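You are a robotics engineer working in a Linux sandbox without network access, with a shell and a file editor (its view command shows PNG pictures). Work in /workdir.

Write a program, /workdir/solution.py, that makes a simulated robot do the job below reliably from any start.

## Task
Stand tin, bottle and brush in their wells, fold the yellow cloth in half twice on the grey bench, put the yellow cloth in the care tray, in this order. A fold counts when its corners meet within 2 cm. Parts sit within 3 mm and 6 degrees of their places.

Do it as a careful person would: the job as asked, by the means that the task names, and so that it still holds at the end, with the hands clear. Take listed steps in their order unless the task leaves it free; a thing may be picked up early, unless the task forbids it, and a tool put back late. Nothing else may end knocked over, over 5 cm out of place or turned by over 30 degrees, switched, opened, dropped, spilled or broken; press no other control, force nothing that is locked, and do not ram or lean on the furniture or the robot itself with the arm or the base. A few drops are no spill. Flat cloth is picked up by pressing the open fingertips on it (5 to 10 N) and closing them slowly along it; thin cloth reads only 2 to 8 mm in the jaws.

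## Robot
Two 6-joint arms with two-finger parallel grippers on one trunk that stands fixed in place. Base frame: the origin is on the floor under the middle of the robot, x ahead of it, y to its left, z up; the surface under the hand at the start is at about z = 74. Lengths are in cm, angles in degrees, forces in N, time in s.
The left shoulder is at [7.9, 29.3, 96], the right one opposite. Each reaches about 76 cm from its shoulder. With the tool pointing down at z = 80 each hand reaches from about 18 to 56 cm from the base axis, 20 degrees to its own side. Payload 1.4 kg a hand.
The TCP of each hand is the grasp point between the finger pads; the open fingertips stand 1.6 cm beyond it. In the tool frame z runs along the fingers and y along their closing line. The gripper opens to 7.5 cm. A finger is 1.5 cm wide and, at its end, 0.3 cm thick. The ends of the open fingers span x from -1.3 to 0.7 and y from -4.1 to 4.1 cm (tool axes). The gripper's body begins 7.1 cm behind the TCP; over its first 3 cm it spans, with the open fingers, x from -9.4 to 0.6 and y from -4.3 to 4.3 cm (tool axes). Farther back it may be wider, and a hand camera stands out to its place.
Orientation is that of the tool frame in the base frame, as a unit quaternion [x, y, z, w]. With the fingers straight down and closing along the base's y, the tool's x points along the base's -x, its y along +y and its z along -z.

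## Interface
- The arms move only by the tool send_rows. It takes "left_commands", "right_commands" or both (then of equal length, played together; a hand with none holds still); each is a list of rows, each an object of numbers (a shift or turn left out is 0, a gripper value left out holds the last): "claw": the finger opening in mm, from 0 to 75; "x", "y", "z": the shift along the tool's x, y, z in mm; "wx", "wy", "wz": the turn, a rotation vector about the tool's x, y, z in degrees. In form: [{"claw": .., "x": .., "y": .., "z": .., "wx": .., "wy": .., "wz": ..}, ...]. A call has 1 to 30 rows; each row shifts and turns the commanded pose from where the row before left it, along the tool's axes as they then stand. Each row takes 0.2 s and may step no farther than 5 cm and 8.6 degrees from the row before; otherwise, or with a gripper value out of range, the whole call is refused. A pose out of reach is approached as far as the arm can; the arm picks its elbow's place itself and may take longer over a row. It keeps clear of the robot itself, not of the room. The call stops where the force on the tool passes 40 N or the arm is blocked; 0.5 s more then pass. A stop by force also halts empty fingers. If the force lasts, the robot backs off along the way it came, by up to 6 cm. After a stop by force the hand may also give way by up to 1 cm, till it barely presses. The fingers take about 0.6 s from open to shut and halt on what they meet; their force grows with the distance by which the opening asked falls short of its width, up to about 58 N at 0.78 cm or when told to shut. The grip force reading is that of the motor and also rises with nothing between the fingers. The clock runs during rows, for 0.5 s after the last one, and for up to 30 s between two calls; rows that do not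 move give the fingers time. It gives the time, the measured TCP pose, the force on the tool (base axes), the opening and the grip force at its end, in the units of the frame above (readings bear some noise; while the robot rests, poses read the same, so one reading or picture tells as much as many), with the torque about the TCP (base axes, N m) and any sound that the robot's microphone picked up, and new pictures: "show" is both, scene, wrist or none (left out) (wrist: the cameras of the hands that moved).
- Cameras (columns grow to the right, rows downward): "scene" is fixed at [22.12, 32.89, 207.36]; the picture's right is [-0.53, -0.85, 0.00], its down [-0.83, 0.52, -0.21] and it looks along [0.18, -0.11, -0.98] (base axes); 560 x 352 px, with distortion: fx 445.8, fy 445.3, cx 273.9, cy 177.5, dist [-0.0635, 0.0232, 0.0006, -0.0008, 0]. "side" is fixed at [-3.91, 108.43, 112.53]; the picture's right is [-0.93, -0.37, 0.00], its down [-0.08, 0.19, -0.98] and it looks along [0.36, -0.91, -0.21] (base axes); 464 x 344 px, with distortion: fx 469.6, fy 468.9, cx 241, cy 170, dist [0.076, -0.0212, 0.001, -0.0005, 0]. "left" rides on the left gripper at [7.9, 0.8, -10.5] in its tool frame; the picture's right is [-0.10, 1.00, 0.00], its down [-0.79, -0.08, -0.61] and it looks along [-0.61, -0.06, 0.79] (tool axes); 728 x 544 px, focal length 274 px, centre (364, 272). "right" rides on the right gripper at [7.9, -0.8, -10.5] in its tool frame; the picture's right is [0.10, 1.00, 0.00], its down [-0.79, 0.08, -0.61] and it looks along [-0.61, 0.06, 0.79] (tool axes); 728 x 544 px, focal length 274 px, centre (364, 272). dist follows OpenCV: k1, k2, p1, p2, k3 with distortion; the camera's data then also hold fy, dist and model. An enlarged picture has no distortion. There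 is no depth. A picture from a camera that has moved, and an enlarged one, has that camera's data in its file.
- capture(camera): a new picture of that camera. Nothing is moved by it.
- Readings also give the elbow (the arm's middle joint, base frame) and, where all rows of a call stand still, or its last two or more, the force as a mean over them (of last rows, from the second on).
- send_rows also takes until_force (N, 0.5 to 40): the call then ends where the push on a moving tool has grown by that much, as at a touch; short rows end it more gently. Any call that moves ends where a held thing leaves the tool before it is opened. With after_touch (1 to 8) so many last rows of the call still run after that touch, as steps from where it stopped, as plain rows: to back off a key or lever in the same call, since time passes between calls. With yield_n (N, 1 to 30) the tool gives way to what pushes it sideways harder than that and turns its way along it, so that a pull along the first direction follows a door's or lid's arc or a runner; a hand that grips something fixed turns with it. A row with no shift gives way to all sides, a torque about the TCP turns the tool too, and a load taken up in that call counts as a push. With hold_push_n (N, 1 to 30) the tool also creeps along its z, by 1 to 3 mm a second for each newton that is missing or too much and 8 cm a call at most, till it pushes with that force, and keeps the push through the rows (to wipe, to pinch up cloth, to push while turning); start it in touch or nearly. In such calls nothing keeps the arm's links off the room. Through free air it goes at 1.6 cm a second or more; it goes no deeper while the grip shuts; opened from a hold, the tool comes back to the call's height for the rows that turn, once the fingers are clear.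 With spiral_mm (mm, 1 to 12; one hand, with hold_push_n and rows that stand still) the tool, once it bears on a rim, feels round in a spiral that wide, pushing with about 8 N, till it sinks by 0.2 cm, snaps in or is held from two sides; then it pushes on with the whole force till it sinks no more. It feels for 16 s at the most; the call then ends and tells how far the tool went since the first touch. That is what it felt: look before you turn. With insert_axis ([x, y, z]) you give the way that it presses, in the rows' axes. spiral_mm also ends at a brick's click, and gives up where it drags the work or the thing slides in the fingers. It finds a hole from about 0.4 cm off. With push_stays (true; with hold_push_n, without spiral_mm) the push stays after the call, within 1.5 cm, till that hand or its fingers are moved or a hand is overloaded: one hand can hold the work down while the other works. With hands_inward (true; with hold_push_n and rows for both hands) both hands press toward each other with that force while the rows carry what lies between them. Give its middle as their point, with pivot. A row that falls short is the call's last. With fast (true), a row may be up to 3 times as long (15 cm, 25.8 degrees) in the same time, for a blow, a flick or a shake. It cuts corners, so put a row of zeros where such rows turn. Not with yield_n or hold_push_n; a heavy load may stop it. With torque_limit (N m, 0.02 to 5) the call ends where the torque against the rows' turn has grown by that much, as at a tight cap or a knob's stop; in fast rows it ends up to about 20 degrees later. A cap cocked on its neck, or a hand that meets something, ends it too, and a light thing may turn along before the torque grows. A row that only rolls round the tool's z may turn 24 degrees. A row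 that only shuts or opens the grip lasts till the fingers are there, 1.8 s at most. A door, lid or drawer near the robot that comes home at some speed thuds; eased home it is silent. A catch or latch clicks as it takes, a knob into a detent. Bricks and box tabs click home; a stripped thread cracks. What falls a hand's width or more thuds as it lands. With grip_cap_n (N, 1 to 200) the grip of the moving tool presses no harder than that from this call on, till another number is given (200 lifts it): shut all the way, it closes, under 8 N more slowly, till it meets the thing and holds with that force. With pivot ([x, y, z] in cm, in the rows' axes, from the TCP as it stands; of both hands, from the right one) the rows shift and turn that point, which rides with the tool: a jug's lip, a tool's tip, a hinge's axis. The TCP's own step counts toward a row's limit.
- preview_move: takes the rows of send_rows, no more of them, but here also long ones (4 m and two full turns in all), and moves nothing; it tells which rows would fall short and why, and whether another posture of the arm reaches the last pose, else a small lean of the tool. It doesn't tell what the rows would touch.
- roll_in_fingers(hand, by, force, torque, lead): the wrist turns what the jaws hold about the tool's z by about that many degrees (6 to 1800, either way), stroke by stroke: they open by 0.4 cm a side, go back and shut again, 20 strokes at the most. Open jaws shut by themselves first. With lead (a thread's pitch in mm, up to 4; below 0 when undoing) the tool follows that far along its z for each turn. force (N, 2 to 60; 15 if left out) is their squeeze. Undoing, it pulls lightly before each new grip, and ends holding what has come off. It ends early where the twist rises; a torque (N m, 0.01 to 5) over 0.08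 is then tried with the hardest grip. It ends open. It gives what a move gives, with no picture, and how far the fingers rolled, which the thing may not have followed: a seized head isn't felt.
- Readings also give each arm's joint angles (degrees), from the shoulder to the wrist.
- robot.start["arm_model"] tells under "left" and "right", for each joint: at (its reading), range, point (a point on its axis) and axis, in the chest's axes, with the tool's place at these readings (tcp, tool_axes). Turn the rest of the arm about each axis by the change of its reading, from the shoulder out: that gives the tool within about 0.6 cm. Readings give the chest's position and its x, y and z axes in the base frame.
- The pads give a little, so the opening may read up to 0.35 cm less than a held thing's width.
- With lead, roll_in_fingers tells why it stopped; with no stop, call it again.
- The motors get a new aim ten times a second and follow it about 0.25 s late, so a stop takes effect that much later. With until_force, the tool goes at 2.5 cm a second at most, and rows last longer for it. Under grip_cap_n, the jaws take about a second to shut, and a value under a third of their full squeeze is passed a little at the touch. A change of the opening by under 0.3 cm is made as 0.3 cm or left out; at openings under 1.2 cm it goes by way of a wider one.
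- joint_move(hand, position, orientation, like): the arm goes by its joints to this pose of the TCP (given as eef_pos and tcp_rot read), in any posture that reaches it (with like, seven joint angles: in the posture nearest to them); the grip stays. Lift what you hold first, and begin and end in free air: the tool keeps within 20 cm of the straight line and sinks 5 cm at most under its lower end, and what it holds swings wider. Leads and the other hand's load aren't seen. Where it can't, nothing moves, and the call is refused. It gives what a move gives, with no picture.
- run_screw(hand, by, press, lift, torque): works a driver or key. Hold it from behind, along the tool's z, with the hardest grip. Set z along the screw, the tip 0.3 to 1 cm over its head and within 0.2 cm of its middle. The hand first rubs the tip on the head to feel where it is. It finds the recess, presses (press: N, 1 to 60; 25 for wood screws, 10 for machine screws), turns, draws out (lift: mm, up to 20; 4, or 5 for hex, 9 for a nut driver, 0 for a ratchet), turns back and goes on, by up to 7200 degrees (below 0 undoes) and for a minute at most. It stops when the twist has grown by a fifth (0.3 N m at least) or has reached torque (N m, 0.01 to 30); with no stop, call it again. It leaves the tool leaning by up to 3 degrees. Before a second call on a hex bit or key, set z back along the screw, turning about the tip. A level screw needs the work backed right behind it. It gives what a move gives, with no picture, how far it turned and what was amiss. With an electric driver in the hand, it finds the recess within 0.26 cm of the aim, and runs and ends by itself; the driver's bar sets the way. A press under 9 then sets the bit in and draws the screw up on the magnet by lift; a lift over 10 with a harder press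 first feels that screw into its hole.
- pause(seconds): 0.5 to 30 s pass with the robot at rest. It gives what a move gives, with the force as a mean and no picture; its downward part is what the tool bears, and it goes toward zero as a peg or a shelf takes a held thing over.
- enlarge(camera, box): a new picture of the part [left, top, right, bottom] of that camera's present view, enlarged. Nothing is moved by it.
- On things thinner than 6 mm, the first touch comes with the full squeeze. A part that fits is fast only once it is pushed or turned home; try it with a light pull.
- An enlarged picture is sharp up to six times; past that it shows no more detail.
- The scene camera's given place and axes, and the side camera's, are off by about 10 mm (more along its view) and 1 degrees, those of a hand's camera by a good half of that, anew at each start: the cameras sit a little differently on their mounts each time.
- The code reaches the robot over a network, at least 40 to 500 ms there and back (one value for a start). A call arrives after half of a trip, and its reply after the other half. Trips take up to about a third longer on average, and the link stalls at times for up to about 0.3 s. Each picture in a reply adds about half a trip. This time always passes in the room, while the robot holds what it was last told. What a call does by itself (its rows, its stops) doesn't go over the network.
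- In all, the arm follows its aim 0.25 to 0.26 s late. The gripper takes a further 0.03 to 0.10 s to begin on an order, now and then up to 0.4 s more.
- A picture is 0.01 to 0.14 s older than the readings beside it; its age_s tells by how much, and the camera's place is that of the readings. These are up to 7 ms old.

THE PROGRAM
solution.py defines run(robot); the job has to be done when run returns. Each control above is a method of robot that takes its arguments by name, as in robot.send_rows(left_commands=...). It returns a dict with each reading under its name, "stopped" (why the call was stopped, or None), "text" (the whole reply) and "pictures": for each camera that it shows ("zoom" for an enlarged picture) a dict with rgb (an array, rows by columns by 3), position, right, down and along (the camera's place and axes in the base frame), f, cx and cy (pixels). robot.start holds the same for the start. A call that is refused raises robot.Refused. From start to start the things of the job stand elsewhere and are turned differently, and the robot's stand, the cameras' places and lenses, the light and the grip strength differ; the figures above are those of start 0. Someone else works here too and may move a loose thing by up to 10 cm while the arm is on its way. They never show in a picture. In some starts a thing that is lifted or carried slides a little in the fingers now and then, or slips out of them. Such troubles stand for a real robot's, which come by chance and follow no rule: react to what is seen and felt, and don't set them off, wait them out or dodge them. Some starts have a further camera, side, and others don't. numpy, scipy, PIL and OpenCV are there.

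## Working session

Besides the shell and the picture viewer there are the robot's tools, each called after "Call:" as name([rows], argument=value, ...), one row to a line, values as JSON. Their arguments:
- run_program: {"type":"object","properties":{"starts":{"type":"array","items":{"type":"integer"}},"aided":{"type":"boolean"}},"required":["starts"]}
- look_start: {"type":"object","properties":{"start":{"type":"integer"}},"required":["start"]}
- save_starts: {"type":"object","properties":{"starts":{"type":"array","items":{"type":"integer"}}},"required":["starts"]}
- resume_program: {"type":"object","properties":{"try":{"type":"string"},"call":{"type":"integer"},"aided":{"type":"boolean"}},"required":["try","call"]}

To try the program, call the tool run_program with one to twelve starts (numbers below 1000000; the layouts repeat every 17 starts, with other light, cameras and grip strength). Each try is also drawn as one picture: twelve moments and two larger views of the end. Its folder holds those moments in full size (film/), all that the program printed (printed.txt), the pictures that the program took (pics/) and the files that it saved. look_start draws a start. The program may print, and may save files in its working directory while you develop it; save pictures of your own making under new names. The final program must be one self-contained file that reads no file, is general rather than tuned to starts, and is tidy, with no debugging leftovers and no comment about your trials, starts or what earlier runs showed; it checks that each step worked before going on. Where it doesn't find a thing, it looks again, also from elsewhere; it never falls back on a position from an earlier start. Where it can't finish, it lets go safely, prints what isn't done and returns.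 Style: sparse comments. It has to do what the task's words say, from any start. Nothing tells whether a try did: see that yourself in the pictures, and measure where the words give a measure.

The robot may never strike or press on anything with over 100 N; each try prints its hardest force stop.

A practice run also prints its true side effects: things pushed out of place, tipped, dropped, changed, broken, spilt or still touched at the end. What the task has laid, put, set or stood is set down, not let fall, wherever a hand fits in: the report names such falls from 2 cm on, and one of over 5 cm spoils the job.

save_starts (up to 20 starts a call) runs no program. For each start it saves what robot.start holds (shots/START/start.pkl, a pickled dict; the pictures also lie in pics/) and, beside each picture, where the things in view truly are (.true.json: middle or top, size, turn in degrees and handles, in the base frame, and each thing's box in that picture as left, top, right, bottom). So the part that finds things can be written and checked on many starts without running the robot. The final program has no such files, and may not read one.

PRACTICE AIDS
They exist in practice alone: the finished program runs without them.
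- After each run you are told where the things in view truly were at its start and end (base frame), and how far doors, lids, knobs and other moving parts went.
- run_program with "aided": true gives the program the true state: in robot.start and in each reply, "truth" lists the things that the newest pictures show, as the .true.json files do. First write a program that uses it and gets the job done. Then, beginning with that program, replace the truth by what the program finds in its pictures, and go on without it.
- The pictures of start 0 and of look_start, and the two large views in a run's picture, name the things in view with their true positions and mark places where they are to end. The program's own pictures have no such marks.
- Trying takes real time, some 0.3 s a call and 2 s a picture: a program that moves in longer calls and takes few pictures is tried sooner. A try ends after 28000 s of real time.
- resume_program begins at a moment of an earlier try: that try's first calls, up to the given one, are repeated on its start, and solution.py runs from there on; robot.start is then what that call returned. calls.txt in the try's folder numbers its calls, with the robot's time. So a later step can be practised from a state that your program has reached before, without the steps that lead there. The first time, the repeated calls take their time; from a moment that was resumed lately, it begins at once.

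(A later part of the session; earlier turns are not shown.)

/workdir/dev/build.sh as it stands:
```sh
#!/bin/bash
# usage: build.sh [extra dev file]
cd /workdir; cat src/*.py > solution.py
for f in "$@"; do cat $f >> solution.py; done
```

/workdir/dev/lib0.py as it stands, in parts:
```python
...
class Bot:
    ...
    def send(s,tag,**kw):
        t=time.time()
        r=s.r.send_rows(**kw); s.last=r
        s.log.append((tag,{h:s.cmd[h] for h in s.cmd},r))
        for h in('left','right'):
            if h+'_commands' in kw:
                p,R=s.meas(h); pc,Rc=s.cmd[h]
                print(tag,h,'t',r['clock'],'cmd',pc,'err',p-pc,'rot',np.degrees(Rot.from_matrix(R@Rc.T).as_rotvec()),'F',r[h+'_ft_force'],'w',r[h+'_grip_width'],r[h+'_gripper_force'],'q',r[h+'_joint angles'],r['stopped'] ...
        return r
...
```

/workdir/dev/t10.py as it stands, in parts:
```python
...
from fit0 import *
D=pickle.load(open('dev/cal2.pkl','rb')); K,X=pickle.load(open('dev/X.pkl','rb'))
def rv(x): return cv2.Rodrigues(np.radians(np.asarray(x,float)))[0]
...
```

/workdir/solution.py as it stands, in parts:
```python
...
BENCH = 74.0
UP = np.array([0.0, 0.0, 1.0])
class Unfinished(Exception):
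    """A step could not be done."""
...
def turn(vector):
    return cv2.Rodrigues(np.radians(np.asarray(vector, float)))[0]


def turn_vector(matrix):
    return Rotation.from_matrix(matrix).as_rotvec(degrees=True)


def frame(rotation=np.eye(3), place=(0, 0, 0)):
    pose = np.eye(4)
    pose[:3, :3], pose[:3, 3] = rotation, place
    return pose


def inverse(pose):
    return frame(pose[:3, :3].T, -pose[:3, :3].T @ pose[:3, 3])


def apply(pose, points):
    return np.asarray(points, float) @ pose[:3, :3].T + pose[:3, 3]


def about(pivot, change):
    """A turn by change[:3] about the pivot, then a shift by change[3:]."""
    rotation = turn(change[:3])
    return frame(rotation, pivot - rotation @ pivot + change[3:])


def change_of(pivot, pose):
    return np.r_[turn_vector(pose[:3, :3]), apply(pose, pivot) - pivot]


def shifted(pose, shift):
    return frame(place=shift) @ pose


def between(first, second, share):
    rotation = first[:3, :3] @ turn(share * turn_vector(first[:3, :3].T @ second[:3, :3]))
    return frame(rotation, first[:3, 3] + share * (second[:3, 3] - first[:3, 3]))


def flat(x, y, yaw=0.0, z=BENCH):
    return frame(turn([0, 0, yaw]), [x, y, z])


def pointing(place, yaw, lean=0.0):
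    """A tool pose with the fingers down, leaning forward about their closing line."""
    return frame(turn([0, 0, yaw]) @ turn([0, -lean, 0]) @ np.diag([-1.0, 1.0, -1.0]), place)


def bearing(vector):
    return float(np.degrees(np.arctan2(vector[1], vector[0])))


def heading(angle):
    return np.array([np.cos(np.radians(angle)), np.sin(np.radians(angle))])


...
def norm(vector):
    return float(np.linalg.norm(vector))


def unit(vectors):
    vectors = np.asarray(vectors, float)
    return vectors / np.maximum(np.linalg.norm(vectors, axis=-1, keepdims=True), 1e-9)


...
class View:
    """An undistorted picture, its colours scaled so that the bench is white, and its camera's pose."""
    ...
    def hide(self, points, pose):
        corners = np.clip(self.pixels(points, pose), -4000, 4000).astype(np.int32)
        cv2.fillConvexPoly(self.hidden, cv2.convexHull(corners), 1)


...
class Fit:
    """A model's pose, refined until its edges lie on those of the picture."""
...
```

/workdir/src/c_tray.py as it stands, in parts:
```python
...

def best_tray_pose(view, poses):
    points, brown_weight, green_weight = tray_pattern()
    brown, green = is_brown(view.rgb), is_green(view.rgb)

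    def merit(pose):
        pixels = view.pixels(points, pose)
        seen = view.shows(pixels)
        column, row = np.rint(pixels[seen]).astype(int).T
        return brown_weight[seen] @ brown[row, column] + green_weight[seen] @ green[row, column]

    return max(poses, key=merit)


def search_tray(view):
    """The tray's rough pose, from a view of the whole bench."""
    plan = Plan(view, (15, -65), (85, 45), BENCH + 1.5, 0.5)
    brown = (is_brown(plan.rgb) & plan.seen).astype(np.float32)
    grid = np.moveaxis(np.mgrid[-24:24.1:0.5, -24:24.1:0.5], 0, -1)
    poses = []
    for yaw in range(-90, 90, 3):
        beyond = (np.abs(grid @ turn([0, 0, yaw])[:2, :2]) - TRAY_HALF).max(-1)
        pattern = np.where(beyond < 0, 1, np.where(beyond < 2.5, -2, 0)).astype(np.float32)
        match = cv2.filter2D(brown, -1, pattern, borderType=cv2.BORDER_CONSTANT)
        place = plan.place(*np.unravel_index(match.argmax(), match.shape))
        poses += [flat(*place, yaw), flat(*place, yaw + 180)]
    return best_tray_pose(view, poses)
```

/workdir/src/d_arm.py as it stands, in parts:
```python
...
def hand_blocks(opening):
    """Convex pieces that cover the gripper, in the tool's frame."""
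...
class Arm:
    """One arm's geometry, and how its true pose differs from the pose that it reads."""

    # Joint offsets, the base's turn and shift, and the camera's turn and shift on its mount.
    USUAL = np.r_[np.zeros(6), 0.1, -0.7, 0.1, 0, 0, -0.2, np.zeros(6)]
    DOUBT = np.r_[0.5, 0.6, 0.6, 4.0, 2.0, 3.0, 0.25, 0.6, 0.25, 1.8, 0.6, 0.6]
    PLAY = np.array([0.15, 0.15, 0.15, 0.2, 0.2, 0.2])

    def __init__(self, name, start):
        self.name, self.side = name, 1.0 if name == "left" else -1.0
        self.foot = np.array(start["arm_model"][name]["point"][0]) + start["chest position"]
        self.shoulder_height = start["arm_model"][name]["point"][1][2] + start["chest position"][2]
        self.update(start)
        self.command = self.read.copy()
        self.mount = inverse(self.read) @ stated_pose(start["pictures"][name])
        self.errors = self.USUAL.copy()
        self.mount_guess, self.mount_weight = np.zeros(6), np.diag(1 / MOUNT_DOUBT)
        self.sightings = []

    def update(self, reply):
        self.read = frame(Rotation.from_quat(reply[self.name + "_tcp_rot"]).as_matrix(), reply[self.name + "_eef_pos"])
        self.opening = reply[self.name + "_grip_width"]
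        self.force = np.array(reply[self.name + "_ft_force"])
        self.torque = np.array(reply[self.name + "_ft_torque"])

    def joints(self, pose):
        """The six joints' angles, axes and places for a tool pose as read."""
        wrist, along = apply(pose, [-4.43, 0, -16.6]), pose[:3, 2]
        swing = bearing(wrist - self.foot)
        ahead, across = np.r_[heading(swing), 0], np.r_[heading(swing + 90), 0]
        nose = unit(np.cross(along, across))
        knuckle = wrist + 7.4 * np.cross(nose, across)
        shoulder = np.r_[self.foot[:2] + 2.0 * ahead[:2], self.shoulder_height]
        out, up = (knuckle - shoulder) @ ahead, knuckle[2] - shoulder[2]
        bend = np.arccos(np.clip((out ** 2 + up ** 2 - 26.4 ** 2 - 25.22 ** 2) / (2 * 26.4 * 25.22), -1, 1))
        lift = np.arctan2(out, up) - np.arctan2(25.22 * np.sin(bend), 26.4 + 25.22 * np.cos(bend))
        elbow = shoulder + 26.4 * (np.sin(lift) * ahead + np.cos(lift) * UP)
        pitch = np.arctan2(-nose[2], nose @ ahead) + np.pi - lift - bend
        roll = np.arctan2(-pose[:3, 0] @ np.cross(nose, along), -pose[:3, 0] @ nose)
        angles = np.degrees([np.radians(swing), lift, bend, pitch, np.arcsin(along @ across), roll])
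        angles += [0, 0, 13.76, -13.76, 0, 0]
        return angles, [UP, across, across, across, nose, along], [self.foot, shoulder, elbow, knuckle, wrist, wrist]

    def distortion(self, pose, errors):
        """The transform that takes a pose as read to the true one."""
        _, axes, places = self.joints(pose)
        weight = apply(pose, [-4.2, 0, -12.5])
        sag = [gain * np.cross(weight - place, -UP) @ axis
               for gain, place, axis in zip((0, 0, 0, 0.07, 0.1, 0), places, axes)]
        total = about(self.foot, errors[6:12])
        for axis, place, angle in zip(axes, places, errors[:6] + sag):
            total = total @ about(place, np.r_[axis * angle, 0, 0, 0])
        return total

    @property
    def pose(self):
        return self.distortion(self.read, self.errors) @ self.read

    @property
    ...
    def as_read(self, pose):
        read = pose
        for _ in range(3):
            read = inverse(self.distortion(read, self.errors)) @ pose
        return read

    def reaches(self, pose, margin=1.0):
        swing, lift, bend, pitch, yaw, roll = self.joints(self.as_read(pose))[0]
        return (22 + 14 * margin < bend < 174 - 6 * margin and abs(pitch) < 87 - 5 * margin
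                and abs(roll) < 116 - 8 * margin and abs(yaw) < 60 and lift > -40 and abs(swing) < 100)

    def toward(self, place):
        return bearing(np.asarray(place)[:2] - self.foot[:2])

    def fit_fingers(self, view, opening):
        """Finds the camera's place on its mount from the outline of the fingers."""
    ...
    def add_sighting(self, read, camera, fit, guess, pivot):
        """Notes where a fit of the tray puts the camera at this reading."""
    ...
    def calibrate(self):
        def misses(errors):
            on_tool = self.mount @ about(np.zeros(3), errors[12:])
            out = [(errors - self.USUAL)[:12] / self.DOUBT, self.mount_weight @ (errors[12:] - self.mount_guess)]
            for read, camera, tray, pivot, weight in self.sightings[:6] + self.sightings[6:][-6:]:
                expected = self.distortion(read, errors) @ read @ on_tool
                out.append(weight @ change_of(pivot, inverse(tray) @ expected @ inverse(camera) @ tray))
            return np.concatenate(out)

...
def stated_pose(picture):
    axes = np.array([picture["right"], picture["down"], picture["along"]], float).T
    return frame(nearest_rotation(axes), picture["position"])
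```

```bash
cd /workdir && python - <<'EOF'
import re
p='src/d_arm.py'; s=open(p).read()
s=s.replace('''    DOUBT = np.r_[0.5, 0.6, 0.6, 4.0, 2.0, 3.0, 0.25, 0.6, 0.25, 1.8, 0.6, 0.6]
    PLAY = np.array([0.15, 0.15, 0.15, 0.2, 0.2, 0.2])
''','''    DOUBT = np.r_[0.5, 0.6, 0.6, 4.0, 2.0, 3.0, 0.25, 0.6, 1.5, 3.0, 3.0, 0.6]
    PLAY = np.array([0.15, 0.15, 0.15, 0.2, 0.2, 0.2])
    # How far each joint stays behind its aim by friction.
    LAG = np.array([0.15, 1.1, 0.65, 0.55, 0.65, 0.5])
''')
s=s.replace('''    def distortion(self, pose, errors):
        """The transform that takes a pose as read to the true one."""
        _, axes, places = self.joints(pose)
        weight = apply(pose, [-4.2, 0, -12.5])
        sag = [gain * np.cross(weight - place, -UP) @ axis
               for gain, place, axis in zip((0, 0, 0, 0.07, 0.1, 0), places, axes)]
        total = about(self.foot, errors[6:12])
        for axis, place, angle in zip(axes, places, errors[:6] + sag):
            total = total @ about(place, np.r_[axis * angle, 0, 0, 0])
        return total

    @property
    def pose(self):
        return self.distortion(self.read, self.errors) @ self.read
''','''    def angles(self, pose):
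        return self.joints(pose)[0]

    def turned(self, pose, angles, sag=np.zeros(6)):
        """The pose after the joints have turned by these angles, and given way to the hand's weight."""
        _, axes, places = self.joints(pose)
        weight, total = apply(pose, [-4.2, 0, -12.5]), np.eye(4)
        for axis, place, angle, give in zip(axes, places, angles, sag):
            lever = weight - place
            total = total @ about(place, np.r_[axis * (angle + give * (lever[0] * axis[1] - lever[1] * axis[0])), 0, 0, 0])
        return total @ pose

    def as_true(self, read, errors):
        return about(self.foot, errors[6:12]) @ self.turned(read, errors[:6], self.SAG)

    @property
    def pose(self):
        return self.as_true(self.read, self.errors)
''')
s=s.replace('''    # How far each joint stays''','''    SAG = np.array([0, 0, 0, 0.07, 0.1, 0])
    # How far each joint stays''')
s=s.replace('''            read = inverse(self.distortion(read, self.errors)) @ pose
''','''            read = read @ inverse(self.as_true(read, self.errors)) @ pose
''')
s=s.replace("expected = self.distortion(read, errors) @ read @ on_tool","expected = self.as_true(read, errors) @ on_tool")
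s=s.replace("self.joints(self.as_read(pose))[0]","self.angles(self.as_read(pose))")
open(p,'w').write(s)
EOF
cat > dev/t15.py <<'EOF'
exec(open('solution.py').read())
import pickle,time
np.set_printoptions(precision=2,suppress=True,linewidth=220)
s=pickle.load(open('shots/0/start.pkl','rb')); a=Arm('left',s)
P=pointing([40,10,80],20,20)@frame(turn([5,0,0]))
for e in np.eye(6): print(a.angles(a.turned(P,e))-a.angles(P))
a.errors[:6]=[.5,1,-1,6,2,3]
t=time.time(); r=a.as_read(P); print(time.time()-t, change_of(P[:3,3],a.as_true(r,a.errors)@inverse(P)))
print(np.cross([1,2,3],-UP)@[.3,.4,0], 1*.4-2*.3)
D=pickle.load(open('dev/cal2.pkl','rb')); print(D[0].keys()); print({k:v for k,v in D[0].items() if k not in('p','r')})
EOF
dev/build.sh; python dev/t15.py
```

```text
[ 1.  0.  0.  0. -0. -0.]
[-0.  1.  0. -0.  0.  0.]
[-0.  0.  1. -0.  0.  0.]
[-0. -0.  0.  1.  0.  0.]
[0. 0. 0. 0. 1. 0.]
[-0.  0.  0.  0.  0. -1.]
0.0007817745208740234 [-0. -0. -0.  0. -0.  0.]
-0.19999999999999996 -0.19999999999999996
dict_keys(['st', 'h', 'p', 'R', 'c', 'O', 'R0', 'c0', 'm', 'e', 'r', 'H', 'inl', 'A', 'P', 'tcp', 'Rt', 'tau'])
{'st': 0, 'h': 'right', 'R': array([[ 0.52,  0.85,  0.06],
       [ 0.52, -0.37,  0.77],
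       [ 0.68, -0.37, -0.64]]), 'c': array([-20.06,  11.06,  99.5 ]), 'O': array([ 47.5, -14.2,   0. ]), 'R0': array([[ 0.56,  0.83, -0.03],
       [ 0.58, -0.37,  0.73],
       [ 0.59, -0.43, -0.69]]), 'c0': array([-18.63,  10.67, 100.09]), 'm': (array([[335.68, 301.27],
       [338.23, 299.88],
       [340.46, 298.36],
       [342.17, 296.54],
       [343.43, 294.64],
       [344.33, 292.72],
       [344.71, 290.7 ],
       [343.8 , 284.86],
       [342.9 , 283.04],
       [341.46, 281.37],
       [339.76, 279.65],
       [337.53, 278.08],
       [334.98, 276.45],
       [331.88, 275.4 ],
       [328.55, 274.44],
       [325.03, 273.4 ],
       [321.32, 273.49],
       [317.63, 273.38],
       [314.03, 273.77],
       [310.78, 274.92],
       [307.71, 275.9 ],
       [305.14, 277.39],
       [302.87, 278.88],
       [301.35, 280.8 ],
       [300.27, 282.74],
       [298.57, 288.69],
       [298.72, 290.91],
       [299.51, 293.02],
       [300.65, 295.1 ],
       [302.57, 296.77],
       [304.69, 298.44],
       [307.23, 299.81],
       [309.98, 301.14],
       [313.04, 302.06],
       [316.28, 302.68],
       [319.62, 302.93],
       [322.98, 303.25],
       [326.36, 303.38],
       [329.62, 302.82],
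       [332.77, 302.24],
       [334.07, 296.37],
       [336.35, 295.26],
       [338.13, 293.66],
       [339.51, 291.96],
       [340.46, 290.22],
       [340.35, 288.3 ],
       [340.07, 286.77],
       [340.44, 289.16],
       [340.22, 287.41],
       [339.31, 285.63],
       [337.75, 284.04],
       [335.8 , 282.5 ],
       [333.32, 281.4 ],
       [330.71, 280.01],
       [327.69, 279.27],
       [324.54, 278.55],
       [321.26, 278.59],
       [318.  , 278.59],
       [314.89, 279.29],
       [311.9 , 279.88],
       [309.22, 280.9 ],
       [306.98, 282.33],
       [305.16, 283.88],
       [303.87, 285.6 ],
       [303.31, 287.44],
       [303.17, 289.11],
       [303.37, 286.77],
       [303.22, 288.69],
       [303.65, 290.83],
       [305.02, 292.67],
       [306.74, 294.46],
       [309.04, 295.71],
       [311.56, 296.78],
       [314.31, 297.45],
       [317.18, 297.88],
       [320.08, 298.4 ],
       [323.04, 298.31],
       [325.98, 298.39],
       [328.79, 297.75],
       [331.54, 297.27],
       [264.95, 271.67],
       [267.49, 271.55],
       [268.26, 269.79],
       [269.24, 263.14],
       [273.23, 260.91],
       [270.85, 258.78],
       [270.21, 255.37],
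       [266.98, 253.6 ],
       [263.61, 251.78],
       [259.73, 250.61],
       [255.75, 249.47],
       [251.64, 249.48],
       [247.75, 249.4 ],
       [244.22, 250.05],
       [241.79, 252.21],
       [239.55, 253.49],
       [237.89, 255.2 ],
       [235.32, 262.64],
       [235.79, 265.13],
       [237.35, 267.42],
       [239.4 , 269.72],
       [241.81, 272.26],
       [245.32, 273.54],
       [248.11, 277.63],
       [252.88, 274.52],
       [256.45, 276.85],
       [260.42, 278.76],
       [263.5 , 275.63],
       [264.52, 267.15],
       [267.7 , 267.56],
       [266.61, 264.09],
       [269.74, 268.39],
       [264.2 , 266.78],
       [266.7 , 263.93],
       [266.41, 260.76],
       [262.74, 260.61],
       [260.44, 258.64],
       [257.4 , 257.65],
       [254.22, 256.91],
       [250.99, 256.52],
       [247.88, 256.65],
       [245.11, 257.43],
       [242.81, 258.51],
       [241.4 , 260.21],
       [240.58, 261.8 ],
       [242.64, 258.2 ],
       [241.38, 260.11],
       [241.51, 262.62],
       [241.96, 265.96],
       [245.89, 265.68],
       [248.73, 266.35],
       [252.1 , 265.11],
       [254.67, 265.51],
       [257.16, 266.02],
       [259.8 , 268.13],
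       [262.51, 268.51],
       [250.15, 227.79],
       [254.16, 231.31],
       [258.23, 234.53],
       [262.32, 237.51],
       [266.28, 240.45],
       [270.03, 243.47],
       [273.77, 246.32],
       [277.71, 248.72],
       [280.48, 252.44],
       [283.63, 255.51],
       [286.84, 258.35],
       [291.19, 259.56],
       [294.09, 262.47],
       [297.07, 265.14],
       [300.23, 267.43],
       [303.38, 269.59],
       [251.12, 218.89],
       [254.99, 216.43],
       [258.85, 213.83],
       [262.9 , 211.41],
       [266.8 , 208.6 ],
       [271.1 , 206.28],
       [277.93, 207.67],
       [281.65, 211.63],
       [285.52, 215.23],
       [289.63, 218.35],
       [293.27, 221.8 ],
       [297.03, 224.93],
       [300.35, 228.34],
       [303.71, 231.55],
       [307.28, 234.36],
       [310.42, 237.47],
       [313.57, 240.42],
       [316.61, 243.33],
       [319.61, 246.15],
       [322.7 , 248.73],
       [325.46, 251.53],
       [328.24, 254.17],
       [309.72, 270.15],
       [313.31, 268.48],
       [316.81, 266.54],
       [320.42, 264.72],
       [324.17, 263.05],
       [327.96, 261.34],
       [255.76, 226.22],
       [259.92, 229.63],
       [264.33, 232.51],
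       [268.52, 235.45],
       [272.49, 238.45],
       [276.86, 240.77],
       [278.45, 246.33],
       [283.2 , 247.8 ],
       [289.33, 247.38],
       [292.63, 250.29],
       [294.13, 255.29],
       [296.9 , 258.54],
       [300.18, 261.01],
       [303.28, 263.55],
       [255.38, 222.45],
       [259.83, 219.59],
       [264.37, 216.71],
       [268.89, 213.6 ],
       [278.53, 214.83],
       [282.59, 218.61],
       [286.52, 222.32],
       [290.64, 225.59],
       [294.43, 229.03],
       [297.97, 232.54],
       [301.7 , 235.65],
       [305.09, 238.95],
       [308.58, 241.95],
       [311.84, 245.04],
       [314.94, 248.15],
       [318.32, 250.79],
       [321.37, 253.63],
       [324.26, 256.51],
       [311.23, 264.1 ],
       [315.16, 261.83],
       [319.33, 259.9 ],
       [323.65, 258.13],
       [191.25, 257.7 ],
       [197.76, 261.71],
       [204.1 , 265.49],
       [210.25, 269.12],
       [216.27, 272.5 ],
       [222.01, 275.93],
       [227.49, 279.38],
       [232.84, 282.66],
       [239.39, 283.49],
       [241.57, 291.48],
       [247.2 , 293.19],
       [251.24, 297.29],
       [257.8 , 296.72],
       [262.89, 298.39],
       [266.41, 302.47],
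       [271.02, 304.4 ],
       [273.8 , 309.21],
       [279.56, 308.63],
       [284.15, 309.8 ],
       [286.82, 314.06],
       [290.5 , 316.34],
       [294.2 , 318.37],
       [297.77, 320.42],
       [301.26, 322.38],
       [195.3 , 237.4 ],
       [199.86, 234.36],
       [204.52, 231.27],
       [209.21, 228.  ],
       [213.97, 224.65],
       [218.94, 221.39],
       [223.99, 218.02],
       [229.11, 214.52],
       [234.4 , 211.05],
       [239.74, 207.4 ],
       [245.2 , 203.66],
       [250.8 , 199.88],
       [256.52, 196.01],
       [262.36, 192.04],
       [268.34, 187.98],
       [274.39, 183.73],
       [280.76, 179.63],
       [287.24, 175.39],
       [293.74, 170.84],
       [300.49, 166.31],
       [307.37, 161.63],
       [314.47, 156.9 ],
       [321.73, 152.01],
       [329.17, 146.99],
       [336.66, 141.64],
       [344.57, 136.47],
       [352.68, 131.16],
       [360.89, 125.52],
       [369.35, 119.77],
       [378.01, 113.81],
       [386.97, 107.78],
       [396.25, 101.65],
       [405.77,  95.32],
       [415.45,  88.61],
       [425.47,  81.8 ],
       [435.83,  74.83],
       [446.5 ,  67.64],
       [457.57,  60.32],
       [468.85,  52.57],
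       [480.57,  44.68],
       [507.37,  57.4 ],
       [509.37,  69.64],
       [511.32,  81.2 ],
       [512.77,  92.18],
       [514.73, 102.49],
       [516.32, 112.31],
       [518.02, 121.6 ],
       [519.36, 130.48],
       [520.55, 138.95],
       [521.81, 147.  ],
       [523.34, 154.63],
       [524.38, 161.98],
       [525.53, 168.99],
       [526.64, 175.7 ],
       [527.72, 182.12],
       [528.63, 188.3 ],
       [529.56, 194.22],
       [530.52, 199.89],
       [531.44, 205.35],
       [532.4 , 210.59],
       [533.38, 215.62],
       [534.21, 220.49],
       [534.74, 225.22],
       [535.46, 229.76],
       [308.29, 322.54],
       [312.3 , 320.73],
       [316.55, 319.36],
       [320.76, 317.7 ],
       [325.1 , 316.22],
       [329.39, 314.39],
       [333.77, 312.62],
       [338.25, 310.91],
       [342.87, 309.34],
       [347.43, 307.43],
       [352.08, 305.54],
       [356.84, 303.7 ],
       [361.63, 301.73],
       [366.53, 299.83],
       [371.64, 298.22],
       [376.72, 296.31],
       [381.88, 294.34],
       [387.09, 292.28],
       [392.37, 290.13],
       [397.72, 287.92],
       [403.17, 285.67],
       [408.75, 283.5 ],
       [414.49, 281.45],
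       [420.29, 279.3 ],
       [426.17, 277.03],
       [432.09, 274.56],
       [437.15, 269.59],
       [443.34, 267.19],
       [451.14, 268.59],
       [458.21, 267.79],
       [463.42, 261.87],
       [470.19, 259.6 ],
       [477.03, 257.14],
       [483.93, 254.48],
       [490.92, 251.64],
       [497.98, 248.61],
       [505.35, 245.94],
       [512.86, 243.22],
       [520.42, 240.2 ],
       [528.14, 237.16]]), array([[ 0.38,  0.93],
       [ 0.49,  0.87],
       [ 0.61,  0.79],
       [ 0.74,  0.68],
       [ 0.86,  0.51],
       [ 0.96,  0.3 ],
       [ 1.  ,  0.04],
       [ 0.97, -0.22],
       [ 0.89, -0.45],
       [ 0.78, -0.63],
       [ 0.65, -0.76],
       [ 0.53, -0.85],
       [ 0.41, -0.91],
       [ 0.31, -0.95],
       [ 0.2 , -0.98],
       [ 0.1 , -0.99],
       [ 0.  , -1.  ],
       [-0.1 , -1.  ],
       [-0.2 , -0.98],
       [-0.31, -0.95],
       [-0.43, -0.9 ],
       [-0.56, -0.83],
       [-0.69, -0.72],
       [-0.83, -0.56],
       [-0.94, -0.35],
       [-1.  , -0.09],
       [-0.98,  0.18],
       [-0.91,  0.42],
       [-0.8 ,  0.6 ],
       [-0.68,  0.73],
       [-0.56,  0.83],
       [-0.45,  0.89],
       [-0.35,  0.94],
       [-0.25,  0.97],
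       [-0.16,  0.99],
       [-0.08,  1.  ],
       [ 0.01,  1.  ],
       [ 0.09,  1.  ],
       [ 0.18,  0.98],
       [ 0.28,  0.96],
       [-0.39, -0.92],
       [-0.5 , -0.87],
       [-0.62, -0.78],
       [-0.75, -0.66],
       [-0.87, -0.5 ],
       [-0.96, -0.28],
       [-1.  , -0.02],
       [-0.97,  0.24],
       [-0.88,  0.47],
       [-0.77,  0.64],
       [-0.64,  0.77],
       [-0.52,  0.86],
       [-0.4 ,  0.92],
       [-0.3 ,  0.96],
       [-0.19,  0.98],
       [-0.1 ,  1.  ],
       [-0.  ,  1.  ],
       [ 0.1 ,  1.  ],
       [ 0.2 ,  0.98],
       [ 0.3 ,  0.95],
       [ 0.42,  0.91],
       [ 0.55,  0.84],
       [ 0.68,  0.73],
       [ 0.82,  0.58],
       [ 0.93,  0.37],
       [ 0.99,  0.11],
       [ 0.99, -0.16],
       [ 0.92, -0.4 ],
       [ 0.81, -0.58],
       [ 0.69, -0.72],
       [ 0.57, -0.82],
       [ 0.46, -0.89],
       [ 0.36, -0.93],
       [ 0.26, -0.96],
       [ 0.17, -0.99],
       [ 0.08, -1.  ],
       [-0.01, -1.  ],
       [-0.09, -1.  ],
       [-0.19, -0.98],
       [-0.28, -0.96],
       [ 0.46,  0.89],
       [ 0.67,  0.75],
       [ 0.87,  0.5 ],
       [ 0.99,  0.15],
       [ 0.98, -0.2 ],
       [ 0.88, -0.48],
       [ 0.74, -0.68],
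       [ 0.59, -0.81],
       [ 0.45, -0.89],
       [ 0.32, -0.95],
       [ 0.18, -0.98],
       [ 0.04, -1.  ],
       [-0.12, -0.99],
       [-0.3 , -0.95],
       [-0.51, -0.86],
       [-0.73, -0.68],
       [-0.92, -0.38],
       [-1.  , -0.  ],
       [-0.94,  0.34],
       [-0.81,  0.58],
       [-0.67,  0.74],
       [-0.53,  0.85],
       [-0.4 ,  0.91],
       [-0.28,  0.96],
       [-0.16,  0.99],
       [-0.03,  1.  ],
       [ 0.11,  0.99],
       [ 0.27,  0.96],
       [-0.47, -0.88],
       [-0.68, -0.73],
       [-0.88, -0.48],
       [-0.99, -0.14],
       [-0.97,  0.22],
       [-0.86,  0.5 ],
       [-0.72,  0.69],
       [-0.58,  0.82],
       [-0.44,  0.9 ],
       [-0.31,  0.95],
       [-0.18,  0.98],
       [-0.04,  1.  ],
       [ 0.11,  0.99],
       [ 0.29,  0.96],
       [ 0.5 ,  0.87],
       [ 0.72,  0.69],
       [ 0.92,  0.4 ],
       [ 1.  ,  0.03],
       [ 0.95, -0.31],
       [ 0.83, -0.56],
       [ 0.69, -0.73],
       [ 0.55, -0.84],
       [ 0.42, -0.91],
       [ 0.29, -0.96],
       [ 0.17, -0.99],
       [ 0.03, -1.  ],
       [-0.11, -0.99],
       [-0.28, -0.96],
       [-0.61,  0.79],
       [-0.61,  0.79],
       [-0.61,  0.79],
       [-0.61,  0.79],
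       [-0.61,  0.79],
       [-0.61,  0.79],
       [-0.61,  0.79],
       [-0.61,  0.79],
       [-0.61,  0.79],
       [-0.61,  0.79],
       [-0.61,  0.79],
       [-0.61,  0.79],
       [-0.61,  0.79],
       [-0.61,  0.79],
       [-0.61,  0.79],
       [-0.61,  0.79],
       [-0.54, -0.84],
       [-0.54, -0.84],
       [-0.54, -0.84],
       [-0.54, -0.84],
       [-0.54, -0.84],
       [-0.54, -0.84],
       [ 0.68, -0.73],
       [ 0.68, -0.73],
       [ 0.68, -0.73],
       [ 0.68, -0.73],
       [ 0.68, -0.73],
       [ 0.68, -0.73],
       [ 0.68, -0.73],
       [ 0.68, -0.73],
       [ 0.68, -0.73],
       [ 0.68, -0.73],
       [ 0.68, -0.73],
       [ 0.68, -0.73],
       [ 0.68, -0.73],
       [ 0.68, -0.73],
       [ 0.68, -0.73],
       [ 0.68, -0.73],
       [ 0.43,  0.9 ],
       [ 0.43,  0.9 ],
       [ 0.43,  0.9 ],
       [ 0.43,  0.9 ],
       [ 0.43,  0.9 ],
       [ 0.43,  0.9 ],
       [ 0.63, -0.78],
       [ 0.63, -0.78],
       [ 0.63, -0.78],
       [ 0.63, -0.78],
       [ 0.63, -0.78],
       [ 0.63, -0.78],
       [ 0.63, -0.78],
       [ 0.63, -0.78],
       [ 0.63, -0.78],
       [ 0.63, -0.78],
       [ 0.63, -0.78],
       [ 0.63, -0.78],
       [ 0.63, -0.78],
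       [ 0.63, -0.78],
       [ 0.53,  0.85],
       [ 0.53,  0.85],
       [ 0.53,  0.85],
       [ 0.53,  0.85],
       [-0.67,  0.74],
       [-0.67,  0.74],
       [-0.67,  0.74],
       [-0.67,  0.74],
       [-0.67,  0.74],
       [-0.67,  0.74],
       [-0.67,  0.74],
       [-0.67,  0.74],
       [-0.67,  0.74],
       [-0.67,  0.74],
       [-0.67,  0.74],
       [-0.67,  0.74],
       [-0.67,  0.74],
       [-0.67,  0.74],
       [-0.44, -0.9 ],
       [-0.44, -0.9 ],
       [-0.44, -0.9 ],
       [-0.44, -0.9 ],
       [-0.5 ,  0.87],
       [-0.5 ,  0.87],
       [-0.5 ,  0.87],
       [-0.5 ,  0.87],
       [-0.5 ,  0.87],
       [-0.5 ,  0.87],
       [-0.5 ,  0.87],
       [-0.5 ,  0.87],
       [-0.5 ,  0.87],
       [-0.5 ,  0.87],
       [-0.5 ,  0.87],
       [-0.5 ,  0.87],
       [-0.5 ,  0.87],
       [-0.5 ,  0.87],
       [-0.5 ,  0.87],
       [-0.5 ,  0.87],
       [-0.5 ,  0.87],
       [-0.5 ,  0.87],
       [-0.5 ,  0.87],
       [-0.5 ,  0.87],
       [-0.5 ,  0.87],
       [-0.5 ,  0.87],
       [-0.5 ,  0.87],
       [-0.5 ,  0.87],
       [-0.56, -0.83],
       [-0.56, -0.83],
       [-0.56, -0.83],
       [-0.56, -0.83],
       [-0.56, -0.83],
       [-0.56, -0.83],
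       [-0.56, -0.83],
       [-0.56, -0.83],
       [-0.56, -0.83],
       [-0.56, -0.83],
       [-0.56, -0.83],
       [-0.56, -0.83],
       [-0.56, -0.83],
       [-0.56, -0.83],
       [-0.56, -0.83],
       [-0.56, -0.83],
       [-0.56, -0.83],
       [-0.56, -0.83],
       [-0.56, -0.83],
       [-0.56, -0.83],
       [-0.56, -0.83],
       [-0.56, -0.83],
       [-0.56, -0.83],
       [-0.56, -0.83],
       [-0.56, -0.83],
       [-0.56, -0.83],
       [-0.56, -0.83],
       [-0.56, -0.83],
       [-0.56, -0.83],
       [-0.56, -0.83],
       [-0.56, -0.83],
       [-0.56, -0.83],
       [-0.56, -0.83],
       [-0.56, -0.83],
       [-0.56, -0.83],
       [-0.56, -0.83],
       [-0.56, -0.83],
       [-0.56, -0.83],
       [-0.56, -0.83],
       [-0.56, -0.83],
       [ 0.99, -0.16],
       [ 0.99, -0.16],
       [ 0.99, -0.16],
       [ 0.99, -0.16],
       [ 0.99, -0.16],
       [ 0.99, -0.16],
       [ 0.99, -0.16],
       [ 0.99, -0.16],
       [ 0.99, -0.16],
       [ 0.99, -0.16],
       [ 0.99, -0.16],
       [ 0.99, -0.16],
       [ 0.99, -0.16],
       [ 0.99, -0.16],
       [ 0.99, -0.16],
       [ 0.99, -0.16],
       [ 0.99, -0.16],
       [ 0.99, -0.16],
       [ 0.99, -0.16],
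       [ 0.99, -0.16],
       [ 0.99, -0.16],
       [ 0.99, -0.16],
       [ 0.99, -0.16],
       [ 0.99, -0.16],
       [ 0.36,  0.93],
       [ 0.36,  0.93],
       [ 0.36,  0.93],
       [ 0.36,  0.93],
       [ 0.36,  0.93],
       [ 0.36,  0.93],
       [ 0.36,  0.93],
       [ 0.36,  0.93],
       [ 0.36,  0.93],
       [ 0.36,  0.93],
       [ 0.36,  0.93],
       [ 0.36,  0.93],
       [ 0.36,  0.93],
       [ 0.36,  0.93],
       [ 0.36,  0.93],
       [ 0.36,  0.93],
       [ 0.36,  0.93],
       [ 0.36,  0.93],
       [ 0.36,  0.93],
       [ 0.36,  0.93],
       [ 0.36,  0.93],
       [ 0.36,  0.93],
       [ 0.36,  0.93],
       [ 0.36,  0.93],
       [ 0.36,  0.93],
       [ 0.36,  0.93],
       [ 0.36,  0.93],
       [ 0.36,  0.93],
       [ 0.36,  0.93],
       [ 0.36,  0.93],
       [ 0.36,  0.93],
       [ 0.36,  0.93],
       [ 0.36,  0.93],
       [ 0.36,  0.93],
       [ 0.36,  0.93],
       [ 0.36,  0.93],
       [ 0.36,  0.93],
       [ 0.36,  0.93],
       [ 0.36,  0.93],
       [ 0.36,  0.93]]), array([ True,  True,  True,  True,  True,  True,  True,  True,  True,  True,  True,  True,  True,  True,  True,  True,  True,  True,  True,  True,  True,  True,  True,  True,  True,  True,  True,  True,  True,  True,
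        True,  True,  True,  True,  True,  True,  True,  True,  True,  True,  True,  True,  True,  True,  True,  True,  True,  True,  True,  True,  True,  True,  True,  True,  True,  True,  True,  True,  True,  True,
        True,  True,  True,  True,  True,  True,  True,  True,  True,  True,  True,  True,  True,  True,  True,  True,  True,  True,  True,  True, False, False, False, False, False, False, False, False,  True,  True,
        True,  True,  True,  True,  True,  True,  True,  True,  True,  True,  True,  True, False, False, False, False, False, False, False, False, False, False, False, False, False, False,  True,  True,  True,  True,
        True,  True,  True,  True,  True,  True,  True,  True, False,  True,  True, False, False, False, False, False,  True,  True,  True,  True,  True,  True, False, False, False, False, False,  True,  True,  True,
        True,  True,  True,  True,  True,  True,  True,  True,  True,  True,  True,  True,  True,  True,  True,  True,  True,  True,  True,  True,  True,  True,  True,  True,  True,  True,  True,  True,  True,  True,
        True,  True,  True,  True,  True, False, False, False, False, False,  True,  True,  True,  True,  True,  True,  True,  True,  True,  True,  True,  True,  True,  True,  True,  True,  True,  True,  True,  True,
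        True,  True,  True,  True,  True,  True,  True,  True,  True,  True,  True,  True,  True, False, False, False, False, False, False, False, False, False, False, False, False,  True,  True,  True,  True,  True,
        True,  True,  True,  True,  True,  True,  True,  True,  True,  True,  True,  True,  True,  True,  True,  True,  True,  True,  True,  True,  True,  True,  True,  True,  True,  True,  True,  True,  True,  True,
        True,  True,  True,  True,  True,  True,  True,  True,  True,  True,  True,  True,  True,  True,  True,  True,  True,  True,  True,  True,  True,  True,  True,  True,  True,  True,  True,  True,  True,  True,
        True,  True,  True,  True,  True,  True,  True,  True,  True,  True,  True,  True,  True,  True,  True,  True,  True,  True,  True,  True,  True,  True,  True,  True,  True,  True,  True,  True,  True,  True,
       False, False, False, False, False,  True,  True,  True,  True,  True,  True,  True,  True,  True]), array([False, False, False, False, False, False, False,  True,  True,  True,  True,  True,  True,  True,  True,  True,  True,  True,  True,  True,  True,  True,  True,  True,  True, False, False, False, False, False,
       False, False, False, False, False, False, False, False, False, False,  True,  True,  True,  True,  True,  True,  True, False, False, False, False, False, False, False, False, False, False, False, False, False,
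       False, False, False, False, False, False,  True,  True,  True,  True,  True,  True,  True,  True,  True,  True,  True,  True,  True,  True, False, False, False,  True,  True,  True,  True,  True,  True,  True,
        True,  True,  True,  True,  True,  True,  True, False, False, False, False, False, False, False, False, False, False, False,  True,  True,  True, False, False, False, False, False, False, False, False, False,
       False, False, False, False, False,  True,  True,  True,  True,  True,  True,  True,  True,  True,  True,  True, False, False, False, False, False, False, False, False, False, False, False, False, False, False,
       False, False,  True,  True,  True,  True,  True,  True,  True,  True,  True,  True,  True,  True,  True,  True,  True,  True,  True,  True,  True,  True,  True,  True, False, False, False, False, False, False,
        True,  True,  True,  True,  True,  True,  True,  True,  True,  True,  True,  True,  True,  True, False, False, False, False, False, False, False, False, False, False, False, False, False, False, False, False,
       False, False,  True,  True,  True,  True, False, False, False, False, False, False, False, False, False, False, False, False, False, False, False, False, False, False, False, False, False, False, False, False,
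        True,  True,  True,  True,  True,  True,  True,  True,  True,  True,  True,  True,  True,  True,  True,  True,  True,  True,  True,  True,  True,  True,  True,  True,  True,  True,  True,  True,  True,  True,
        True,  True,  True,  True,  True,  True,  True,  True,  True,  True, False, False, False, False, False, False, False, False, False, False, False, False, False, False, False, False, False, False, False, False,
       False, False, False, False, False, False, False, False, False, False, False, False, False, False, False, False, False, False, False, False, False, False, False, False, False, False, False, False, False, False,
       False, False, False, False, False, False, False, False, False, False, False, False, False, False])), 'e': np.float64(0.2822072214762478), 'H': array([[ 1780.72,   592.79,   717.64,  -529.41,  2815.36, -1030.85],
       [  592.79,  2490.07,  -704.45, -3637.44,    21.42, -2633.72],
       [  717.64,  -704.45,  1093.29,  1265.54,  1784.46,   507.97],
       [ -529.41, -3637.44,  1265.54,  6253.93,   199.97,  3102.41],
       [ 2815.36,    21.42,  1784.46,   199.97,  5310.  ,  -315.39],
       [-1030.85, -2633.72,   507.97,  3102.41,  -315.39,  3644.52]]), 'inl': np.int64(224), 'A': array([[ 0.  ,  0.  ,  1.  ],
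       [-0.53,  0.85,  0.  ],
       [-0.53,  0.85, -0.  ],
       [-0.53,  0.85, -0.  ],
       [-0.85, -0.53, -0.03],
       [ 0.11, -0.11, -0.99]]), 'P': array([[  6.  , -30.  ,  91.91],
       [  7.69, -28.94,  96.  ],
       [ 16.87, -23.2 , 120.08],
       [ 37.9 , -10.06, 115.42],
       [ 41.44,  -7.85, 108.15],
       [ 38.47, -10.35, 104.54]]), 'tcp': array([36.54, -9.08, 90.91]), 'Rt': array([[-0.76,  0.64,  0.11],
       [ 0.63,  0.77, -0.12],
       [-0.16, -0.02, -0.99]]), 'tau': array([ 0.  ,  8.83,  5.27,  0.04, -0.06,  0.  ])}
```

```bash
cd /workdir && python - <<'EOF'
p='src/d_arm.py'; s=open(p).read()
s=s.replace("[UP, across, across, across, nose, along]","[UP, across, across, across, nose, -along]")
s=s.replace('''        self.command = self.read.copy()
''','''        self.restart(self.read)
''')
s=s.replace('''    def joints(self, pose):''','''    def restart(self, read):
        """Takes the robot's aim to be this pose. The goal is where the reading is meant to be."""
        self.aim, self.goal, self.lead = read, read, np.zeros(6)

    def joints(self, pose):''')
s=s.replace('''    def toward(self, place):''','''    def aim_for(self, pose):
        """The aim that brings the tool on to this true pose, each joint being led against its friction."""
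        read = self.as_read(pose)
        self.lead = np.clip(self.lead + 4 * (self.angles(read) - self.angles(self.goal)), -self.LAG, self.LAG)
        self.goal = read
        return self.turned(read, self.lead)

    def corrected_aim(self):
        """The aim that takes out what each joint still misses of the goal."""
        miss = self.angles(self.goal) - self.angles(self.read)
        way = np.sign(miss)
        lead = way * np.clip(way * (self.lead + miss), 0.6 * self.LAG, self.LAG + 1.0)
        self.lead = np.where(np.abs(miss) > 0.1, lead, self.lead)
        return self.turned(self.goal, self.lead)

    def miss(self):
        """How far the tool is from its goal, in cm and in degrees."""
        change = change_of(self.read[:3, 3], self.goal @ inverse(self.read))
        return norm(change[3:]), norm(change[:3])

    def row_to(self, aim):
        step = inverse(self.aim) @ aim
        share = min(1.0, 4.9 / max(norm(step[:3, 3]), 1e-9), 8.5 / max(norm(turn_vector(step[:3, :3])), 1e-9))
        step = between(np.eye(4), step, share)
        self.aim = self.aim @ step
        values = np.r_[10 * step[:3, 3], turn_vector(step[:3, :3])]
        return dict(zip(("x", "y", "z", "wx", "wy", "wz"), values.round(4).tolist()))

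    def toward(self, place):''')
open(p,'w').write(s)
p='src/c_tray.py'; s=open(p).read()
s=s.replace('''def best_tray_pose(view, poses):
    points''','''def tray_merit(view):
    """A function that tells how well a pose of the tray suits the colours in the view."""
    points''')
s=s.replace('''    return max(poses, key=merit)
''','''    return merit


def align_tray(view, guess, pivot, doubt):
    """A rough pose of the tray, by a narrowing search around the guess."""
    merit, best = tray_merit(view), np.zeros(6)
    scatter = np.random.default_rng(0).normal(size=(5, 400, 6)) * doubt
    for scale, changes in zip((1.0, 0.6, 0.35, 0.2, 0.12), scatter):
        best = max(best + scale * np.r_[np.zeros((1, 6)), changes],
                   key=lambda change: merit(guess @ about(pivot, change)) - 2 * norm(change / doubt) ** 2)
    return guess @ about(pivot, best)
''')
s=s.replace("return best_tray_pose(view, poses)","return max(poses, key=tray_merit(view))")
open(p,'w').write(s)
EOF
cat > src/e_rig.py <<'EOF'
# ---------------------------------------------------------------- moving and looking

class Rig:
    """The robot, moved along paths of true poses."""

    def __init__(self, robot):
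        self.robot = robot
        self.arms = self.left, self.right = Arm("left", robot.start), Arm("right", robot.start)
        self.tray = None

    def note(self, reply):
        for arm in self.arms:
            arm.update(reply)

    def play(self, aims, openings=None, **options):
        """Sends the arms through their aims and openings, row by row. Returns why it stopped, or None."""
        for first in range(0, len(next(iter(aims.values()))), 30):
            commands = {}
            for arm, poses in aims.items():
                rows = [arm.row_to(pose) for pose in poses[first:first + 30]]
                for row, opening in zip(rows, (openings or {}).get(arm, [])[first:]):
                    row["claw"] = round(10 * float(opening), 2)
                commands[arm.name + "_commands"] = rows
            reply = self.robot.send_rows(**commands, **options)
            self.note(reply)
            if reply["stopped"]:
                for arm in aims:
                    arm.restart(arm.read)
                return reply["stopped"]
        return None

    def move(self, paths, step=3.0, rest=3, opening=None, **options):
        """Moves the arms in step along straight lines through their lists of poses."""
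        aims = {arm: [] for arm in paths}
        last = {arm: arm.as_true(arm.goal, arm.errors) for arm in paths}
        for poses in zip(*paths.values()):
            changes = [inverse(last[arm]) @ pose for arm, pose in zip(paths, poses)]
            count = max(max(norm(c[:3, 3]) / step, norm(turn_vector(c[:3, :3])) / 6.5) for c in changes)
            for arm, pose in zip(paths, poses):
                shares = np.linspace(0, 1, int(count) + 2)[1:]
                aims[arm] += [arm.aim_for(between(last[arm], pose, share)) for share in shares]
                last[arm] = pose
        aims = {arm: poses + poses[-1:] * rest for arm, poses in aims.items()}
        return self.play(aims, None if opening is None else {arm: [opening] for arm in paths}, **options)

    def settle(self, arms, near=0.15, level=0.35, tries=4):
        """Brings the tools to their goals, to so many cm and degrees."""
        for _ in range(tries):
            off = [arm for arm in arms if (np.array(arm.miss()) > (near, level)).any()]
            if not off or self.play({arm: [arm.corrected_aim()] * 3 for arm in off}):
                break

    def grip(self, arms, openings, **options):
        """Sets the fingers to these openings, one after the other."""
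        return self.play({arm: [arm.aim] * len(openings) for arm in arms}, {arm: openings for arm in arms}, **options)

    def jump(self, arm, pose):
        """Goes through free air by the joints, which also makes the robot's aim known."""
        read = arm.as_read(pose)
        swing, lift, bend, pitch, yaw, roll = arm.angles(read)
        like = [-arm.side * swing, lift, 0.0, bend, pitch, 90 + arm.side * yaw, arm.side * roll]
        self.note(self.robot.joint_move(hand=arm.name, position=read[:3, 3].tolist(), like=[float(a) for a in like],
                                        orientation=Rotation.from_matrix(read[:3, :3]).as_quat().tolist()))
        arm.restart(read)
        self.play({arm: [read] * 2})

    def look(self, arm):
        view = View(self.robot.capture(camera=arm.name)["pictures"][arm.name], arm.pose @ arm.camera_on_tool)
        for block in hand_blocks(arm.opening):
            view.hide(block, arm.pose)
        return view

    def sight_tray(self, arm, view):
        """Calibrates the arm on the tray in this view, and corrects the view's pose."""
        eye = apply(inverse(self.tray), view.pose[:3, 3])
        doubt = np.array([4.0, 4.0, 4.0, 2.5, 2.5, 1.2]) / (1 + len(arm.sightings[:5]))
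        guess = self.tray if len(arm.sightings) > 4 else align_tray(view, self.tray, eye, doubt)
        fit = Fit(view, guess, tray_edges, [2, 2, 2, 1, 1, 1], (12, 8, 5, 3, 3), eye)
        if fit.hits < 120 or fit.share < 0.45:
            return False
        view.pose = self.tray @ inverse(fit.pose) @ view.pose
        arm.add_sighting(arm.read, view.pose, fit, self.tray, eye)
        return True


def within_reach(arm, place, yaw, lean, roll=0.0):
    """The pose nearest to this one that the arm reaches, by leaning more or else staying short."""
    inward = unit(np.r_[arm.foot[:2] - place[:2], 0])
    for short in np.arange(0, 40, 2.0):
        for extra in np.arange(0, max(36 - lean, 1), 5.0):
            pose = pointing(place + short * inward, yaw, lean + extra) @ frame(turn([roll, 0, 0]))
            if arm.reaches(pose):
                return pose
    raise Unfinished("no pose within the %s arm's reach" % arm.name)


def park(rig, arm):
    swing = 40 if arm is rig.left else -35
    rig.jump(arm, pointing(np.r_[arm.foot[:2] + 22 * heading(swing), BENCH + 22], swing, 10))


def locate_tray(rig):
    for attempt in range(3):
        picture = rig.robot.capture(camera="scene")["pictures"]["scene"]
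        matrix = np.array([[picture["f"], 0, picture["cx"]], [0, picture.get("fy", picture["f"]), picture["cy"]], [0, 0, 1]])
        square = np.array([matrix[0], [0, picture["f"], picture["cy"]], matrix[2]])
        straight = cv2.undistort(np.asarray(picture["rgb"]), matrix, np.array(picture.get("dist", np.zeros(5))), None, square)
        view = View(dict(picture, rgb=straight), stated_pose(picture))
        fit = Fit(view, search_tray(view), tray_edges, [1, 1, 3, 1, 1, 1], (5, 4, 3, 2, 2))
        if fit.share > 0.3:
            rig.tray = flat(*fit.pose[:2, 3], bearing(fit.pose[:3, 0]))
            return
        for arm in rig.arms:
            park(rig, arm)
    raise Unfinished("the tray was not found")


# Poses for calibration: the tool's place from the tray's middle, its yaw, lean and roll.
SURVEY = {
    "right": [(-8, -5, 20, 10, 25, 0), (-5, -14, 12, 65, 15, 8), (6, -6, 13, 5, 25, -8), (-6, 4, 13, -35, 20, 0),
              (-12, -8, 9, 15, 35, 0), (0, -6, 10, -10, 0, 0), (-4, -6, 17, 40, 30, -6), (-8, -2, 14, -15, 20, 8)],
    "left": [(-6, 8, 20, -55, 30, 0), (-12, 10, 12, -30, 35, 8), (2, 12, 13, -100, 25, -8), (-14, -2, 13, 0, 25, 0),
             (-2, 26, 9, -85, 30, 0), (-12, 16, 9, -10, 5, 0), (-6, 10, 16, -70, 30, 6), (-10, 6, 14, -20, 25, -6)],
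}


def survey(rig, arm):
    """Calibrates an arm from pictures of the tray and of its own fingers."""
    brightest = None
    for x, y, height, yaw, lean, roll in SURVEY[arm.name]:
        rig.jump(arm, within_reach(arm, rig.tray[:3, 3] + [x, y, height], yaw, lean, roll))
        view = rig.look(arm)
        rig.sight_tray(arm, view)
        brightest = view.rgb if brightest is None else np.maximum(brightest, view.rgb)
        if len(arm.sightings) == 6:
            break
    if len(arm.sightings) < 4:
        raise Unfinished("the %s arm could not be calibrated" % arm.name)
    view.rgb, view.hidden = brightest, np.zeros_like(view.hidden)
    arm.fit_fingers(view, arm.opening)


EOF
cat > dev/dbg.py <<'EOF'
# ---- development aids
import pickle as _pk, time as _time
np.set_printoptions(precision=2, suppress=True, linewidth=220)
def LOG(*a):
    with open('dbg.txt', 'a') as f: print(*a, file=f)
class Spy:
    def __init__(s, robot):
        s.r = robot; s.start = robot.start; s.Refused = robot.Refused; s.n = 0; s.truth = {t['name']: t for t in robot.start.get('truth', [])}; s.clock = 0
    def __getattr__(s, name):
        def call(**kw):
            t = _time.time(); r = getattr(s.r, name)(**kw); s.n += 1; s.last = r
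            for x in r.get('truth', []): s.truth[x['name']] = x
            s.clock = r.get('clock', s.clock)
            hs = [h for h in ('left', 'right') if h + '_commands' in kw or kw.get('hand') == h]
            LOG('  #%d %s t=%.1f real=%.1f' % (s.n, name, s.clock, _time.time() - t), {k: (len(v) if k.endswith('commands') else v) for k, v in kw.items() if k not in ('position', 'orientation', 'like')},
                *['%s p=%s F=%s T=%s w=%.2f g=%.0f' % (h[0], r[h + '_eef_pos'], r[h + '_ft_force'], r[h + '_ft_torque'], r[h + '_grip_width'], r[h + '_gripper_force']) for h in hs], r.get('stopped') or '')
            return r
        return call
_add = Arm.add_sighting
def _add2(self, read, camera, fit, guess, pivot):
    e = self.as_true(read, self.errors) @ self.camera_on_tool
    tcp = self.as_true(read, self.errors)[:3, 3]
    LOG('sighting', self.name, len(self.sightings), 'hits', fit.hits, 'share %.2f' % fit.share, 'predicted miss', change_of(tcp, camera @ inverse(e)))
    _add(self, read, camera, fit, guess, pivot)
Arm.add_sighting = _add2
EOF
cat > dev/x1.py <<'EOF'
def run(robot):
    robot = Spy(robot); rig = Rig(robot)
    locate_tray(rig)
    O = np.array(robot.truth['care tray']['top']) + [0, -7.2, -0.6]
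    LOG('tray', rig.tray[:3, 3] - O, bearing(rig.tray[:3, 0]))
    park(rig, rig.left)
    for arm in (rig.right, rig.left):
        survey(rig, arm)
        LOG('errors', arm.errors, 'mount', arm.mount_guess)
        rng = np.random.default_rng(1)
        for k in range(4):
            p = rig.tray[:3, 3] + ([rng.uniform(-12, 6), rng.uniform(-14, 4), rng.uniform(8, 12)] if arm is rig.right else [rng.uniform(-15, 5), rng.uniform(15, 25), rng.uniform(7, 9)])
            P = within_reach(arm, p, rng.uniform(-20, 20) - 30 * (arm is rig.left), rng.uniform(0, 20))
            for Q in (P, shifted(P, rng.normal(size=3) * 0.3)):
                rig.move({arm: [Q]}); ms = [arm.miss()]
                for _ in range(3):
                    LOG('   joints', arm.angles(arm.goal) - arm.angles(arm.read), 'lead', arm.lead)
                    rig.settle([arm], 0.05, 0.1, 1); ms.append(arm.miss())
                LOG('settle', np.array(ms).T.ravel())
            rig.sight_tray(arm, rig.look(arm))
        park(rig, arm)
EOF
dev/build.sh dev/dbg.py dev/x1.py; python -c "exec(open('solution.py').read())"
```

```text
(no output)
```

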